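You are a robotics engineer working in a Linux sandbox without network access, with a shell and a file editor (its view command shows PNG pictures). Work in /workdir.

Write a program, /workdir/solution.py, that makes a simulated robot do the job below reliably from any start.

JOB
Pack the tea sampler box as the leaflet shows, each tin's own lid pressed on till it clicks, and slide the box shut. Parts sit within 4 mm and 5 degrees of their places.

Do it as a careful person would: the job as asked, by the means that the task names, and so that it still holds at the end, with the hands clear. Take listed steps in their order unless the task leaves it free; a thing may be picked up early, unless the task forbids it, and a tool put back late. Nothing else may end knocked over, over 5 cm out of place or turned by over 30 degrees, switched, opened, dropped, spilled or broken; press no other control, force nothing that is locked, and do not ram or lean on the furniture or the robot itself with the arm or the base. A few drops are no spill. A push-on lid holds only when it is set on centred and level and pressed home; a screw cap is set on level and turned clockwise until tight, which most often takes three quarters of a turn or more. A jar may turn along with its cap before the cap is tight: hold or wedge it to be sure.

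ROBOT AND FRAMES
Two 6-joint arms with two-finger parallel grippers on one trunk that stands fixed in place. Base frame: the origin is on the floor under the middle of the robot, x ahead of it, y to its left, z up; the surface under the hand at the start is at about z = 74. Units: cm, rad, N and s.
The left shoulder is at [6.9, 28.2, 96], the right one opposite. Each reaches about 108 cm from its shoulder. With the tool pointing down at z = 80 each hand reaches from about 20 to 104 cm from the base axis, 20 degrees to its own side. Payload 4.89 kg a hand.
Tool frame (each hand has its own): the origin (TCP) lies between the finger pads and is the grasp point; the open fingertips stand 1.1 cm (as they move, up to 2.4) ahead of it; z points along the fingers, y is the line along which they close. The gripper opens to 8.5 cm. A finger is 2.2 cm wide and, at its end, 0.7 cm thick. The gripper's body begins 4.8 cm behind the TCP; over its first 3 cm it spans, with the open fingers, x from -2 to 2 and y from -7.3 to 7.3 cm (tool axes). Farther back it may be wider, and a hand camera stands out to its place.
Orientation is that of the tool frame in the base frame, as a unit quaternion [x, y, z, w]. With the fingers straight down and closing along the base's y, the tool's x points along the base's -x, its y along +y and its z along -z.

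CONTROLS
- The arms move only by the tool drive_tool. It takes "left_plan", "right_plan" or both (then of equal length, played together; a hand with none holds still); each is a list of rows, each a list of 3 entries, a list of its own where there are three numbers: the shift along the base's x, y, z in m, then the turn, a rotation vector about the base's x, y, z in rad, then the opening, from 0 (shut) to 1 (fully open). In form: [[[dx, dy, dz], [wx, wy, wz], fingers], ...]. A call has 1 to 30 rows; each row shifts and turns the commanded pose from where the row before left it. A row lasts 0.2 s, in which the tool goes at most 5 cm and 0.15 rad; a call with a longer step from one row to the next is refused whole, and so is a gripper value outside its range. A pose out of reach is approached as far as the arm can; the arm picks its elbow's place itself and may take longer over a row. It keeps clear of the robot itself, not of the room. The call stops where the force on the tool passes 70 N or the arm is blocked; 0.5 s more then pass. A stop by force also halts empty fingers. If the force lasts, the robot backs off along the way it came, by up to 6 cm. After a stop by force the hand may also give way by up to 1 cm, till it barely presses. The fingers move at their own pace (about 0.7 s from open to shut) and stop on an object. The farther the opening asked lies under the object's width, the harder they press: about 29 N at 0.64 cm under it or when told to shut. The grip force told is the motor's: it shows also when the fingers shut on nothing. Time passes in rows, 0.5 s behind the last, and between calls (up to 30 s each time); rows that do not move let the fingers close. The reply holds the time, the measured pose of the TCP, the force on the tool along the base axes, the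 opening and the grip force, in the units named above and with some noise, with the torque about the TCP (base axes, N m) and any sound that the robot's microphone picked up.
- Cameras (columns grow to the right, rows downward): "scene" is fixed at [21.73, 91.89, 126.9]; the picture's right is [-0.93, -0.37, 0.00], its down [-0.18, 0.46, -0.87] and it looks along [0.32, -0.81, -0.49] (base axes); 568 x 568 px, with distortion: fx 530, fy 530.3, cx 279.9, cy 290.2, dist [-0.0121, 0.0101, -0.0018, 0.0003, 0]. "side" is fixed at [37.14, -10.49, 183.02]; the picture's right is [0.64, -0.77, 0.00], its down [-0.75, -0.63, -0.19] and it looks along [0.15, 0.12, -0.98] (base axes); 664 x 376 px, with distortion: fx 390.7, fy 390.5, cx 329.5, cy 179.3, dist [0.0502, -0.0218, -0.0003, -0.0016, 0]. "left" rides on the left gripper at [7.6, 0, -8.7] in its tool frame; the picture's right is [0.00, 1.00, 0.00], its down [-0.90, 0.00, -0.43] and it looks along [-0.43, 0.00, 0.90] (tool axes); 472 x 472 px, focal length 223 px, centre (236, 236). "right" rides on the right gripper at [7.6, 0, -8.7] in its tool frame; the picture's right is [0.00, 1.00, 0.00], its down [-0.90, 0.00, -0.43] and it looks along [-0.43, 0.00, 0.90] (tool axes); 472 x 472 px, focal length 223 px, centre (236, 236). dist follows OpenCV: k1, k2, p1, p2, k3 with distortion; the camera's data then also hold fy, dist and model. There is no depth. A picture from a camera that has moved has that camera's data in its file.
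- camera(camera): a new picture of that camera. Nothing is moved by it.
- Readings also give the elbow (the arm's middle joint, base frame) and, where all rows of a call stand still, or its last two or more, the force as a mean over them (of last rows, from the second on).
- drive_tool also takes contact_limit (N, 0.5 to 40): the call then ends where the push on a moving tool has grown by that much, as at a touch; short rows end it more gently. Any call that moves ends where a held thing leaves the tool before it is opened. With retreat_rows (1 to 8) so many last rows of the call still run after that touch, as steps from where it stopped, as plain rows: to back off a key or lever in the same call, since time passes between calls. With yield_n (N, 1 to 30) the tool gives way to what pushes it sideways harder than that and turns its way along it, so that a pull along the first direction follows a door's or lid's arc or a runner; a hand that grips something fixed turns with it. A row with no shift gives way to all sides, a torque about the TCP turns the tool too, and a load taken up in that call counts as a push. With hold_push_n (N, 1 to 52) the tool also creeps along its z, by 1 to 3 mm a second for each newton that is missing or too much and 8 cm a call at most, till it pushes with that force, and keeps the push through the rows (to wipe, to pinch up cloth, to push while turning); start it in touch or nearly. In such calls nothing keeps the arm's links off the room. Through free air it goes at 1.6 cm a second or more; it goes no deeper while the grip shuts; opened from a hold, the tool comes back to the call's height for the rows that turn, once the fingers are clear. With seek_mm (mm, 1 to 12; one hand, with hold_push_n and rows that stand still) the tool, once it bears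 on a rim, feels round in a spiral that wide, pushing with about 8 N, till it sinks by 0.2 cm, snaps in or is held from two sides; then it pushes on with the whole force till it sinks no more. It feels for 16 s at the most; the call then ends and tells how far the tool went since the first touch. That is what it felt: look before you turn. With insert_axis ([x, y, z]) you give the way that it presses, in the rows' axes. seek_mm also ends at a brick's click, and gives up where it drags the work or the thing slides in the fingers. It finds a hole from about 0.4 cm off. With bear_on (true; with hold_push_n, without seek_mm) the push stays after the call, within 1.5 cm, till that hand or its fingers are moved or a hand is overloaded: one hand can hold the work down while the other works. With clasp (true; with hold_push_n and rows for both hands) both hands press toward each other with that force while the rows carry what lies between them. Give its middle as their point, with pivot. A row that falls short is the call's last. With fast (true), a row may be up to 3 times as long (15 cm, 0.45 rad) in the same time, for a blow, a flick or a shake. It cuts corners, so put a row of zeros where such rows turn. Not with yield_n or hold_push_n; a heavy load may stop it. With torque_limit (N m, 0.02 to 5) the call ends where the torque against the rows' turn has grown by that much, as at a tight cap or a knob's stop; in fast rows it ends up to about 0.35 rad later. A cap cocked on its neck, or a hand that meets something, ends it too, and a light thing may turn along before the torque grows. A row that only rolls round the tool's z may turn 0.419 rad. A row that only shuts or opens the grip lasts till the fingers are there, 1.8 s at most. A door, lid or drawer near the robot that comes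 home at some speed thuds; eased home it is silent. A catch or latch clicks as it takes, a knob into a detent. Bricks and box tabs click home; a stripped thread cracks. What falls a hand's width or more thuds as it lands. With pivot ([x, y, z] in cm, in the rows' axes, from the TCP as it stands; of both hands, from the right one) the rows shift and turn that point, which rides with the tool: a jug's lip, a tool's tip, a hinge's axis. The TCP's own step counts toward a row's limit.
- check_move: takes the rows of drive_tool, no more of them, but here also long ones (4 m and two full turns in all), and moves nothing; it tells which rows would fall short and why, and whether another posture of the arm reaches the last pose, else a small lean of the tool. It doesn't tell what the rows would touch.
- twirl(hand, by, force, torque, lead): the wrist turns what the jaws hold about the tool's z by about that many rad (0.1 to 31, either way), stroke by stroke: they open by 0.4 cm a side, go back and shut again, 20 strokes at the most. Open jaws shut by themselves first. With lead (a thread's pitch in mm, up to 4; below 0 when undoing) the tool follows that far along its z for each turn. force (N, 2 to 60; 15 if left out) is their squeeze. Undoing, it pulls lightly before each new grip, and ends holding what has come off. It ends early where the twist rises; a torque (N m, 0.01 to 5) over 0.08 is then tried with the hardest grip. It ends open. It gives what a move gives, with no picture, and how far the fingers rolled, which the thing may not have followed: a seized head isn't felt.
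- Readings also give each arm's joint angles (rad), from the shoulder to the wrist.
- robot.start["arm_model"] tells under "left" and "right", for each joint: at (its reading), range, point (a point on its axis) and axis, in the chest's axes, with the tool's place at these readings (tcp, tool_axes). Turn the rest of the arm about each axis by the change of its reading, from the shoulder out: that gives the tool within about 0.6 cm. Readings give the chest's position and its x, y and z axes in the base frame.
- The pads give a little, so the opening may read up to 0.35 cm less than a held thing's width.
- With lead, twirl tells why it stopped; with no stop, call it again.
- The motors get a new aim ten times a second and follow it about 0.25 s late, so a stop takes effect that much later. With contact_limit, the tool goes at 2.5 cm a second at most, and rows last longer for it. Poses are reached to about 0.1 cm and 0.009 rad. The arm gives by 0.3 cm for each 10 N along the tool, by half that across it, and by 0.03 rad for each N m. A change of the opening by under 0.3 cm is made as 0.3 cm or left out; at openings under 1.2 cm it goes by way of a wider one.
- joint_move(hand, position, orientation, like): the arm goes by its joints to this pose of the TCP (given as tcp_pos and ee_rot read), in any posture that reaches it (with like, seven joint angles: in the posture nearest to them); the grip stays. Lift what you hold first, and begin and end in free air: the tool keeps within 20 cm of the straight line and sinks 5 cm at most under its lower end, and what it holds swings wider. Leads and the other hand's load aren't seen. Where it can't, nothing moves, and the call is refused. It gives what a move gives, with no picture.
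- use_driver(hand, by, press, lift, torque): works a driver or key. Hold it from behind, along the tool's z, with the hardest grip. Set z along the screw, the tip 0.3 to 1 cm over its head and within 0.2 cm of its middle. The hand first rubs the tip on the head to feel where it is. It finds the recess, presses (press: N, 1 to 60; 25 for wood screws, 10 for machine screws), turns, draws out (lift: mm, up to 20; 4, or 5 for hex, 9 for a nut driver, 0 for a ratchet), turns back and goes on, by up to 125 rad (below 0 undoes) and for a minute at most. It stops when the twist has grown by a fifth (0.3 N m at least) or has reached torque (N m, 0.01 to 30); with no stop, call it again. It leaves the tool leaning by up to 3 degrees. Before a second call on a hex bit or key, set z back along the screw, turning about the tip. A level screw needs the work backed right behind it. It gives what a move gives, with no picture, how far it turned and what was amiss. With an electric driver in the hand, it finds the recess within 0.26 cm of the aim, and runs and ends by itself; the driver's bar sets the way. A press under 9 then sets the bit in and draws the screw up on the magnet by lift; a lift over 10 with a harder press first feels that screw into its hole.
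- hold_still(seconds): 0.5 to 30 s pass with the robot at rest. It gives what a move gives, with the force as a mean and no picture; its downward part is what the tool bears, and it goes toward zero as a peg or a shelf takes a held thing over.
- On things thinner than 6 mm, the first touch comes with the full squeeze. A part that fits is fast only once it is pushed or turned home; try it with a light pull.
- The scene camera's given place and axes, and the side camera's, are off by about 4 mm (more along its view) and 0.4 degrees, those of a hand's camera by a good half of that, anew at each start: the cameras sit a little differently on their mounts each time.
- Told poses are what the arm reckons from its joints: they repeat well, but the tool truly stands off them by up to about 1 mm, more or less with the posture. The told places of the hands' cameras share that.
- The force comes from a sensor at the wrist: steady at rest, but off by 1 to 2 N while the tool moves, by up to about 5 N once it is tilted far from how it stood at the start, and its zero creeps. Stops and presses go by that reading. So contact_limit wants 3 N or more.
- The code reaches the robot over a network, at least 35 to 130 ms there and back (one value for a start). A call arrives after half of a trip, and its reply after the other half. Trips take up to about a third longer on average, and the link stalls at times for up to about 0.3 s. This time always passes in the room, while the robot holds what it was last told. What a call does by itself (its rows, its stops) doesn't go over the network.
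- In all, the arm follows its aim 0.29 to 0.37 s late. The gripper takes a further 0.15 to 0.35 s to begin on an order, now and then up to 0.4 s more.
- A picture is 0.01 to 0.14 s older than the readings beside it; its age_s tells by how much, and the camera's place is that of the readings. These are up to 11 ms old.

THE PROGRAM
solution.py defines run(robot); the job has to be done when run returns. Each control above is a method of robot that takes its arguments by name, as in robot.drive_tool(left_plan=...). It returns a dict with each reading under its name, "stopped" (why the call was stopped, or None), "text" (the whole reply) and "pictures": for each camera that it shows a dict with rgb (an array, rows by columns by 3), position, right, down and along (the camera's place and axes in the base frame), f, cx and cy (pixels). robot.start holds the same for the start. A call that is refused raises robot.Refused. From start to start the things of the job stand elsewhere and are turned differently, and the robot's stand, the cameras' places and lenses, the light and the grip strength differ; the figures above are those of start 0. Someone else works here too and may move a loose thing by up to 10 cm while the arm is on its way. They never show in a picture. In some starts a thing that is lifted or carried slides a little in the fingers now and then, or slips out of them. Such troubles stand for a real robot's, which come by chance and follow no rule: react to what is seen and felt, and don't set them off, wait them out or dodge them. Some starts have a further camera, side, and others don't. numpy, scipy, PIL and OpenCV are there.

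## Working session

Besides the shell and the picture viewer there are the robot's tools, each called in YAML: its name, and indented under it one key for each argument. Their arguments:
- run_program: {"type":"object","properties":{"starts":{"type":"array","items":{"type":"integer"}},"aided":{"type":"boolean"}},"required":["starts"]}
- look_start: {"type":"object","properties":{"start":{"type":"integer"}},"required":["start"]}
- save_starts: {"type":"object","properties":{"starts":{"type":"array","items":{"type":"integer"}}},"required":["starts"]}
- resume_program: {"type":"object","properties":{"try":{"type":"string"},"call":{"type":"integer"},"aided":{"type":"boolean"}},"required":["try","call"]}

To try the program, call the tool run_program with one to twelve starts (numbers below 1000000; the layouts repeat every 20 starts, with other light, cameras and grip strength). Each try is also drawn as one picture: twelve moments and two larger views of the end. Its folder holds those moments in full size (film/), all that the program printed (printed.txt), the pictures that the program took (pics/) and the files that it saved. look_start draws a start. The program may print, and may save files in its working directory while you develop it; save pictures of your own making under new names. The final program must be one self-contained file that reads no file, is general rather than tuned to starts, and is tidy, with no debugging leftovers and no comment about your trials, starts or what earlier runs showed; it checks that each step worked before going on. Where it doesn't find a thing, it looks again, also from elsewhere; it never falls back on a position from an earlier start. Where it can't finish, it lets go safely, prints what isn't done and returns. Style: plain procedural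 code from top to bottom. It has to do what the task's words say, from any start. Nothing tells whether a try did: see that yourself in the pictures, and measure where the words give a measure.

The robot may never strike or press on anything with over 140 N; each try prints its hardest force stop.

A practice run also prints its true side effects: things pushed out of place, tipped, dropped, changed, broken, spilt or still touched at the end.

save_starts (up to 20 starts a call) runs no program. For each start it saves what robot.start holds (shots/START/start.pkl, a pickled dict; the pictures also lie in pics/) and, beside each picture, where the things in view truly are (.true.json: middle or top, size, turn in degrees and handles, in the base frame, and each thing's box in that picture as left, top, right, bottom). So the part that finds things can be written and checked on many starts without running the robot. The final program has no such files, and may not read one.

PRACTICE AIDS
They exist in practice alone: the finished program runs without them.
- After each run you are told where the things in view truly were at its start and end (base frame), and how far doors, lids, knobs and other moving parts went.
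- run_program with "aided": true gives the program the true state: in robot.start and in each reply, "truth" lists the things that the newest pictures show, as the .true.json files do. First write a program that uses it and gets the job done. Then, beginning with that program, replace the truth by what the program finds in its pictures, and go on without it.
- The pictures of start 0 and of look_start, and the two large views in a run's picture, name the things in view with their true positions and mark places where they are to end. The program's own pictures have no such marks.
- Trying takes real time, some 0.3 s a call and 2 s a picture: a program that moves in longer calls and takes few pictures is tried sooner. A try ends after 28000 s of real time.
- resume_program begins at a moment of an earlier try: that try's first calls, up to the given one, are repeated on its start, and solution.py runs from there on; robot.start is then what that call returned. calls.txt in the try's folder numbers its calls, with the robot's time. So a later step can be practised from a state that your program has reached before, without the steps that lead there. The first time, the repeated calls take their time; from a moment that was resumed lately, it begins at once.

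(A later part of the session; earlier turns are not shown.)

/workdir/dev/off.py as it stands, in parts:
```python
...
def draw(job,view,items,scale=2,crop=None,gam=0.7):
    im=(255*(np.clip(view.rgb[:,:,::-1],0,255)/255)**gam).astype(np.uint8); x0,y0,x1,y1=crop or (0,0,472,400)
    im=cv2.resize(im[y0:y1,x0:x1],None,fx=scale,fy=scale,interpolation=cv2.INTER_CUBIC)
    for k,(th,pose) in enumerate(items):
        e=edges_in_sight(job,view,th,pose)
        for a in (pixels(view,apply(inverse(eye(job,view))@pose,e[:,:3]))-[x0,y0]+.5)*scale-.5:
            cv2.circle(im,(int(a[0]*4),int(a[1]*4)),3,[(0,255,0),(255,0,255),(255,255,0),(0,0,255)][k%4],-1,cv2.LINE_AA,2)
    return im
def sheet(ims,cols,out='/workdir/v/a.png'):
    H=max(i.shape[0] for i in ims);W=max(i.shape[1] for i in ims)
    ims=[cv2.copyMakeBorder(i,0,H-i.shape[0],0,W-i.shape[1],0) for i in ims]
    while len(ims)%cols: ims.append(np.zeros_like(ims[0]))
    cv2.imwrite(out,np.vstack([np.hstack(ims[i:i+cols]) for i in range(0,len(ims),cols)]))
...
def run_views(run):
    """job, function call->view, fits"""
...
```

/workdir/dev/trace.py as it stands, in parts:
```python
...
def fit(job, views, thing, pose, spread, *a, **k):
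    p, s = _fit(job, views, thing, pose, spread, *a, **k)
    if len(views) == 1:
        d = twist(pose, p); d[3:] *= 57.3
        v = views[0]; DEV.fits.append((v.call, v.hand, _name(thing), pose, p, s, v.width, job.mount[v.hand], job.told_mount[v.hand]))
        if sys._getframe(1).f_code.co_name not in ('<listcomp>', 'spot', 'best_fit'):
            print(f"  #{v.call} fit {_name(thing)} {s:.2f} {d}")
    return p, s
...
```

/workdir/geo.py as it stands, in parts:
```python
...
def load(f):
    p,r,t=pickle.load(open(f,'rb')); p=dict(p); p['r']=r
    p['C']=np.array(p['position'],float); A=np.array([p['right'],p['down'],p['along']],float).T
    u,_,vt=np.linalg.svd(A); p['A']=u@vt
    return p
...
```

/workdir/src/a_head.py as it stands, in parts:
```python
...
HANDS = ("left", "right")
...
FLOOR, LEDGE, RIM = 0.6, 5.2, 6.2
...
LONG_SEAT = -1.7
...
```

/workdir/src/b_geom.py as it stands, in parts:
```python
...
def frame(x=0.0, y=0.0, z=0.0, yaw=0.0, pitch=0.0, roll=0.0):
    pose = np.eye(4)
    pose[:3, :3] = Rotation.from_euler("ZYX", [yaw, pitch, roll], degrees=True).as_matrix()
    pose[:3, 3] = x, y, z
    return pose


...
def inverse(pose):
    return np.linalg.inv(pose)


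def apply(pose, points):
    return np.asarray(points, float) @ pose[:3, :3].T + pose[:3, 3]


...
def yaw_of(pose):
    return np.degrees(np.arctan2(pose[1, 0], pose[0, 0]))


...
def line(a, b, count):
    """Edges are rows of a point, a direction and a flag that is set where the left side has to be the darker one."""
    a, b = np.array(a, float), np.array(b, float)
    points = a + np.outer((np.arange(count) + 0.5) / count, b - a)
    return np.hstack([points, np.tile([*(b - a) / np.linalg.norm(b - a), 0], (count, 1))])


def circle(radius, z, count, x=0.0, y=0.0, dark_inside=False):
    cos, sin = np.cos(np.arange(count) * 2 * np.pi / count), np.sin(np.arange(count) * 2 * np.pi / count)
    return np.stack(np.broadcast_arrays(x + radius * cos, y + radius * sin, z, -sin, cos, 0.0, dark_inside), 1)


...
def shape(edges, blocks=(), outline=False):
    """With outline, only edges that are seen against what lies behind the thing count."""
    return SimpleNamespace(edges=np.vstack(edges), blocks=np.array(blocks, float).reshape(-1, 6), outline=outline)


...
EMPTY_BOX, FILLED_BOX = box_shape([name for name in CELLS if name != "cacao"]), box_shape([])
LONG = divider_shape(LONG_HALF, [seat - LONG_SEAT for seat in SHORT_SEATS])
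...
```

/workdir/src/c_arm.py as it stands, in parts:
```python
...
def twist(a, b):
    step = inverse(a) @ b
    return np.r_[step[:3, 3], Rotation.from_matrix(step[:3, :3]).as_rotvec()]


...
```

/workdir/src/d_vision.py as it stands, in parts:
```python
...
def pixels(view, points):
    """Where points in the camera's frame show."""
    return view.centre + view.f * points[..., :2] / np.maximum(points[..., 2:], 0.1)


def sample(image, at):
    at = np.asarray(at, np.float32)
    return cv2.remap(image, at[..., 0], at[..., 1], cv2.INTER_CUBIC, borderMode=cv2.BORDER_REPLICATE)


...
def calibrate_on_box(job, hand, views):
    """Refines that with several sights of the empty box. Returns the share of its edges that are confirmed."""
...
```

View /workdir/v/a.png

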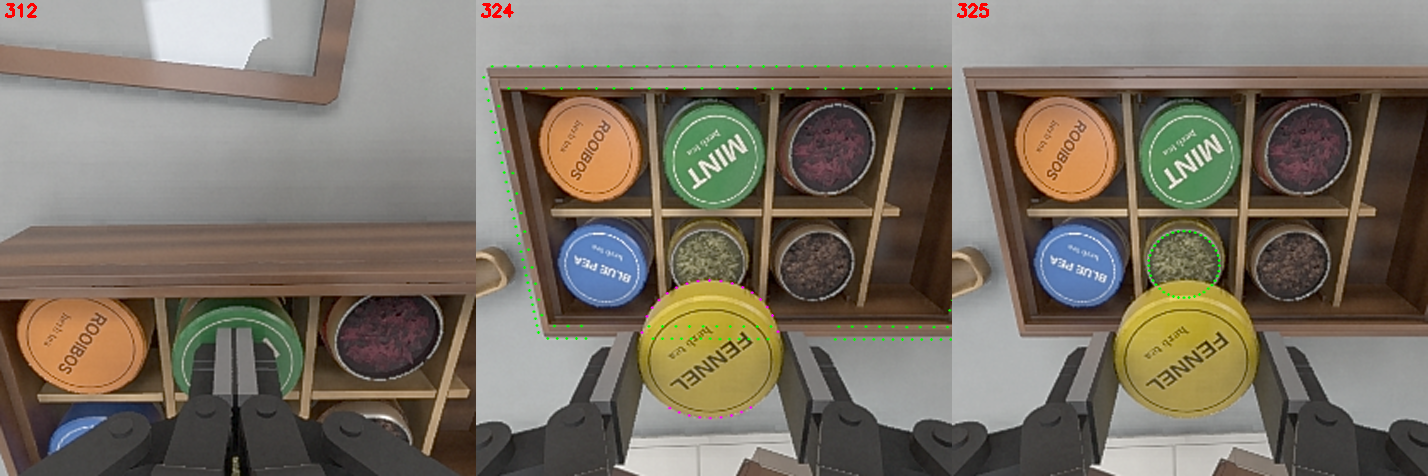

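```bash
cd /workdir && cat > t14.py <<'E'
exec(open('/workdir/dev/off.py').read())
for run in ('011_start0','011_start2','011_start3','011_start4'):
    job,view,F=run_views(run)
    cams=[int(l.split()[0]) for l in open(f'/workdir/runs/{run}/calls.txt') if l.strip().endswith('camera')]
    S=sorted(glob.glob(f'/workdir/runs/{run}/state_*.pkl'),key=lambda f:int(f.split('_')[-1][:-4]))
    st=pickle.load(open(S[3],'rb'))
    print(run,{h:round(z,3) for h,z in st['table'].items()},st['box'][:3,3])
    for k,h in enumerate(HANDS):
        print('  ',h,twist(job.told_mount[h],job.mount[h])*[1,1,1,57.3,57.3,57.3])
        n=int(S[1+k].split('_')[-1][:-4]); V=[view(c,8.53) for c in cams if c>n][:4]
        job.box=st['box'].copy(); job.box[2,3]=st['table'][h]
        print('    again',calibrate_on_box(job,h,V),twist(job.told_mount[h],job.mount[h])*[1,1,1,57.3,57.3,57.3],job.box[:3,3],yaw_of(job.box))
        for v in V:
            p,s=fit(job,[v],EMPTY_BOX,job.box,[1,1,1,0,0,.03]); print('      ',round(s,2),twist(job.box,p)[[0,1,2,5]]*[1,1,1,57.3])
    # box fits with free z in the carrying views
    for h in HANDS:
        Z=[]
        for x in F:
            if x[2]=='FILLED_BOX' and x[1]==h and x[6]<6 and x[5]>.5:
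                j2=SimpleNamespace(mount={h:x[7]}); p,s=fit(j2,[view(x[0])],FILLED_BOX,x[4],[.5,.5,.5,0,0,.03]); Z.append((round(p[2,3],2),round(x[5],2),round(s,2)))
        print('  ',h,np.array(Z).T)
E
python3 t14.py 2>&1 | cut -c1-170
```

```text
011_start0 {'left': np.float64(73.999), 'right': np.float64(74.012)} [62.76   6.695 74.012]
   left [-0.141 -0.009 -0.3    0.165  0.27  -0.027]
    again 0.9799732977303071 [-0.142 -0.009 -0.3    0.165  0.271 -0.029] [62.735  6.643 73.999] -89.15342122279384
       0.97 [-0.011  0.031 -0.014  0.022]
       0.99 [ 0.011 -0.006  0.009 -0.03 ]
       0.99 [-0.011 -0.011 -0.014  0.008]
       0.96 [ 0.001  0.005 -0.007  0.002]
   right [-0.125  0.007  0.449  0.137 -0.583 -0.382]
    again 0.9577656675749319 [-0.124  0.007  0.448  0.136 -0.587 -0.377] [62.76   6.695 74.011] -89.11661292336791
       0.93 [ 0.003 -0.009 -0.03   0.076]
       0.98 [-0.007  0.007  0.002 -0.059]
       1.0 [ 0.014  0.009 -0.009  0.037]
       0.93 [-0.008 -0.004  0.011  0.005]
   left [[73.99 74.   74.   73.99 74.02 74.   73.97 74.   73.99 74.02 74.02]
 [ 0.95  0.98  0.93  0.95  0.93  0.96  0.94  0.99  0.9   0.95  0.93]
 [ 0.88  0.94  0.92  0.9   0.93  0.89  0.94  0.93  0.87  0.89  0.89]]
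   right [[74.02 74.01 74.02]
 [ 0.99  0.73  0.81]
 [ 0.99  0.73  0.76]]
011_start2 {'left': np.float64(74.114), 'right': np.float64(74.023)} [62.093 -3.086 74.023]
   left [0.166 0.021 0.147 0.001 0.03  0.152]
    again 0.9615124915597569 [0.166 0.021 0.147 0.    0.031 0.152] [62.139 -3.02  74.114] -91.06725695559373
       0.98 [-0.015 -0.038 -0.032 -0.02 ]
       0.99 [-0.004 -0.001 -0.004 -0.019]
       0.97 [ 0.005 -0.011  0.005 -0.002]
       0.95 [0.005 0.023 0.01  0.01 ]
   right [ 0.108 -0.126 -0.162  0.047 -0.082  0.375]
    again 0.9680426098535286 [ 0.114 -0.127 -0.161  0.048 -0.101  0.397] [62.093 -3.085 74.022] -91.40089720067284
       0.98 [-0.034  0.006  0.003 -0.003]
       0.98 [ 0.015  0.016 -0.01  -0.025]
       1.0 [ 0.008 -0.019  0.013 -0.004]
       0.93 [-0.007  0.001 -0.003  0.002]
   left [[74.13 74.06 74.09 74.07 74.12 74.13 74.13 74.05 74.11 74.1  74.14 74.13]
 [ 0.77  0.9   0.94  0.96  0.74  0.73  0.77  0.97  0.87  0.92  0.94  0.91]
 [ 0.92  0.93  0.89  0.96  0.89  0.92  0.88  0.97  0.87  0.91  0.87  0.91]]
   right [[74.05 74.   74.01 74.03 73.99 74.11]
 [ 0.99  0.99  0.92  0.89  0.8   1.  ]
 [ 0.99  0.99  0.92  0.89  0.91  1.  ]]
011_start3 {'left': np.float64(73.999), 'right': np.float64(73.979)} [55.767 -9.648 73.979]
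   left [ 0.019 -0.051  0.61  -0.293  0.216 -0.203]
    again 0.9752916952642416 [ 0.016 -0.052  0.61  -0.295  0.226 -0.212] [55.831 -9.575 73.999] -87.80108093730128
       0.99 [-0.005 -0.003 -0.011 -0.028]
       0.98 [ 0.008  0.004 -0.01  -0.012]
       0.97 [ 0.005 -0.005  0.013  0.033]
       0.96 [-0.009  0.002 -0.    -0.011]
   right [ 0.012 -0.137 -0.349 -0.289 -0.088 -0.14 ]
    again 0.9739130434782609 [ 0.012 -0.138 -0.349 -0.288 -0.087 -0.142] [55.767 -9.648 73.979] -87.79242519073584
       0.97 [ 0.022  0.009 -0.017  0.027]
       0.99 [ 0.003  0.002 -0.008 -0.021]
       0.99 [0.008 0.009 0.006 0.031]
       0.95 [-0.017 -0.008  0.004 -0.004]
   left [[73.97 74.01 74.   74.   74.   74.   74.   74.   74.   74.   74.03]
 [ 0.98  0.98  0.96  0.87  0.99  0.96  0.97  0.97  0.87  0.97  0.93]
 [ 0.91  0.98  0.94  0.86  0.93  0.87  0.97  0.89  0.83  0.9   0.86]]
   right [[73.98 74.04 73.98 73.96 73.94]
 [ 0.99  0.96  0.89  0.85  0.86]
 [ 0.99  0.99  0.89  0.93  0.89]]
011_start4 {'left': np.float64(73.972), 'right': np.float64(74.121)} [63.502 -4.22  74.121]
   left [-0.046  0.368 -0.097  0.264 -0.009  0.105]
    again 0.993906567366283 [-0.046  0.369 -0.096  0.267 -0.009  0.105] [63.535 -4.243 73.971] 83.8960754334277
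       1.0 [-0.035  0.026  0.003  0.027]
       1.0 [0.01  0.011 0.012 0.008]
       1.0 [-0.004 -0.014 -0.003 -0.012]
       0.99 [ 0.009 -0.005  0.008  0.003]
   right [-0.092  0.006  0.285  0.169  0.079  0.01 ]
    again 0.9918588873812755 [-0.093  0.007  0.285  0.171  0.083  0.006] [63.502 -4.22  74.121] 83.93129815332365
       1.0 [-0.011  0.037 -0.008  0.002]
       0.99 [ 0.012  0.011  0.003 -0.004]
       0.99 [-0.001 -0.001  0.009 -0.003]
       0.98 [-0.006 -0.018 -0.005 -0.011]
   left [[73.89 73.96 73.94 73.94 73.99 73.98 73.89 73.96 73.94 73.94 73.97 73.98]
 [ 0.87  0.63  0.64  0.68  0.66  0.7   0.83  0.63  0.75  0.69  0.71  0.78]
 [ 0.98  0.92  0.83  0.94  0.9   0.96  0.98  0.89  0.86  0.92  0.86  0.91]]
   right [[74.12 74.12 74.09 74.1  74.1 ]
 [ 1.    0.94  0.91  0.97  0.97]
 [ 0.98  0.94  0.9   0.97  0.91]]
```

```bash
cd /workdir
cat > t15.py <<'E'
exec(open('/workdir/dev/off.py').read())
for run in ('011_start0','011_start3'):
  job,view,F=run_views(run)
  for x in F:
    if x[2]=='CAP' and x[6]<5 and x[5]>.9:
        v=view(x[0]); T=inverse(v.tool@x[7])@x[4]; rs=np.arange(1.7,2.25,.01)
        P=np.array([np.median(sample(v.rgb,pixels(v,apply(T,circle(r,1.2,60)[:,:3]))[None])[0].sum(1)) for r in rs])
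        d=np.abs(P-np.median(P)); print(round(rs[d.argmax()],2),int(d.max()),end=' | ')
print()
s=pickle.load(open('/workdir/shots/0/start.pkl','rb'))
m=s['arm_model']['left']
for k,v in m.items():
    if isinstance(v,list) and isinstance(v[0],dict):
        for j in v: print(j)
    else: print(k,v)
# slot depth of short divider from leaning picture
job,view,F=run_views('011_start0'); 
x=max([x for x in F if x[2]=='LONG' and x[6]<1],key=lambda x:x[5])
v=view(96,0.0); box=pickle.load(open('/workdir/runs/011_start0/state_97.pkl','rb'))['box']
th=shape([line((s+a,y,1.8),(s+a,y,3.6),6) for s in(-3.6,2.2,8.0) for a in(-.25,.25) for y in(.2,-.2)],LONG.blocks)
sheet([draw(job,v,[(th,box@frame(LONG_SEAT,0,FLOOR))],5,(190,225,400,320))],1)
E
python3 t15.py
```

```text
1.95 43 | 1.98 125 | 2.0 83 | 2.01 46 | 1.99 77 | 1.94 60 | 2.0 176 | 2.0 122 | 2.03 84 | 1.99 111 | 
at [-0.06126, 0.03072, 0.0, 1.71025, 1.74079, 1.57062, -0.06144]
range [[-2.96706, 2.96706], [-1.65806, 1.95477], [0.0, 0.0], [0.03491, 2.86234], [-1.15192, 4.76475], [-2.96706, 2.96706], [-3.05433, 3.05433]]
point [[6.0, 42.0, 0.0], [6.84, 28.23, 0.0], [6.84, 28.23, 0.0], [7.35, 41.38, 42.48], [45.91, 43.74, 35.84], [46.68, 31.07, 35.84], [56.66, 31.68, 25.84]]
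axis [[0.0, 0.0, -1.0], [-0.0612, 0.9981, 0.0], [0.0, 0.0, 0.0], [-0.0612, 0.9981, 0.0], [0.0612, -0.9981, 0.0], [0.9981, 0.0612, -0.0002], [0.0001, 0.0002, 1.0]]
slides [False, False, False, False, False, False, False]
tcp [56.66, 31.67, 11.64]
tool_axes [[-1.0, 0.0003, 0.0001], [0.0003, 1.0, -0.0002], [-0.0001, -0.0002, -1.0]]
```

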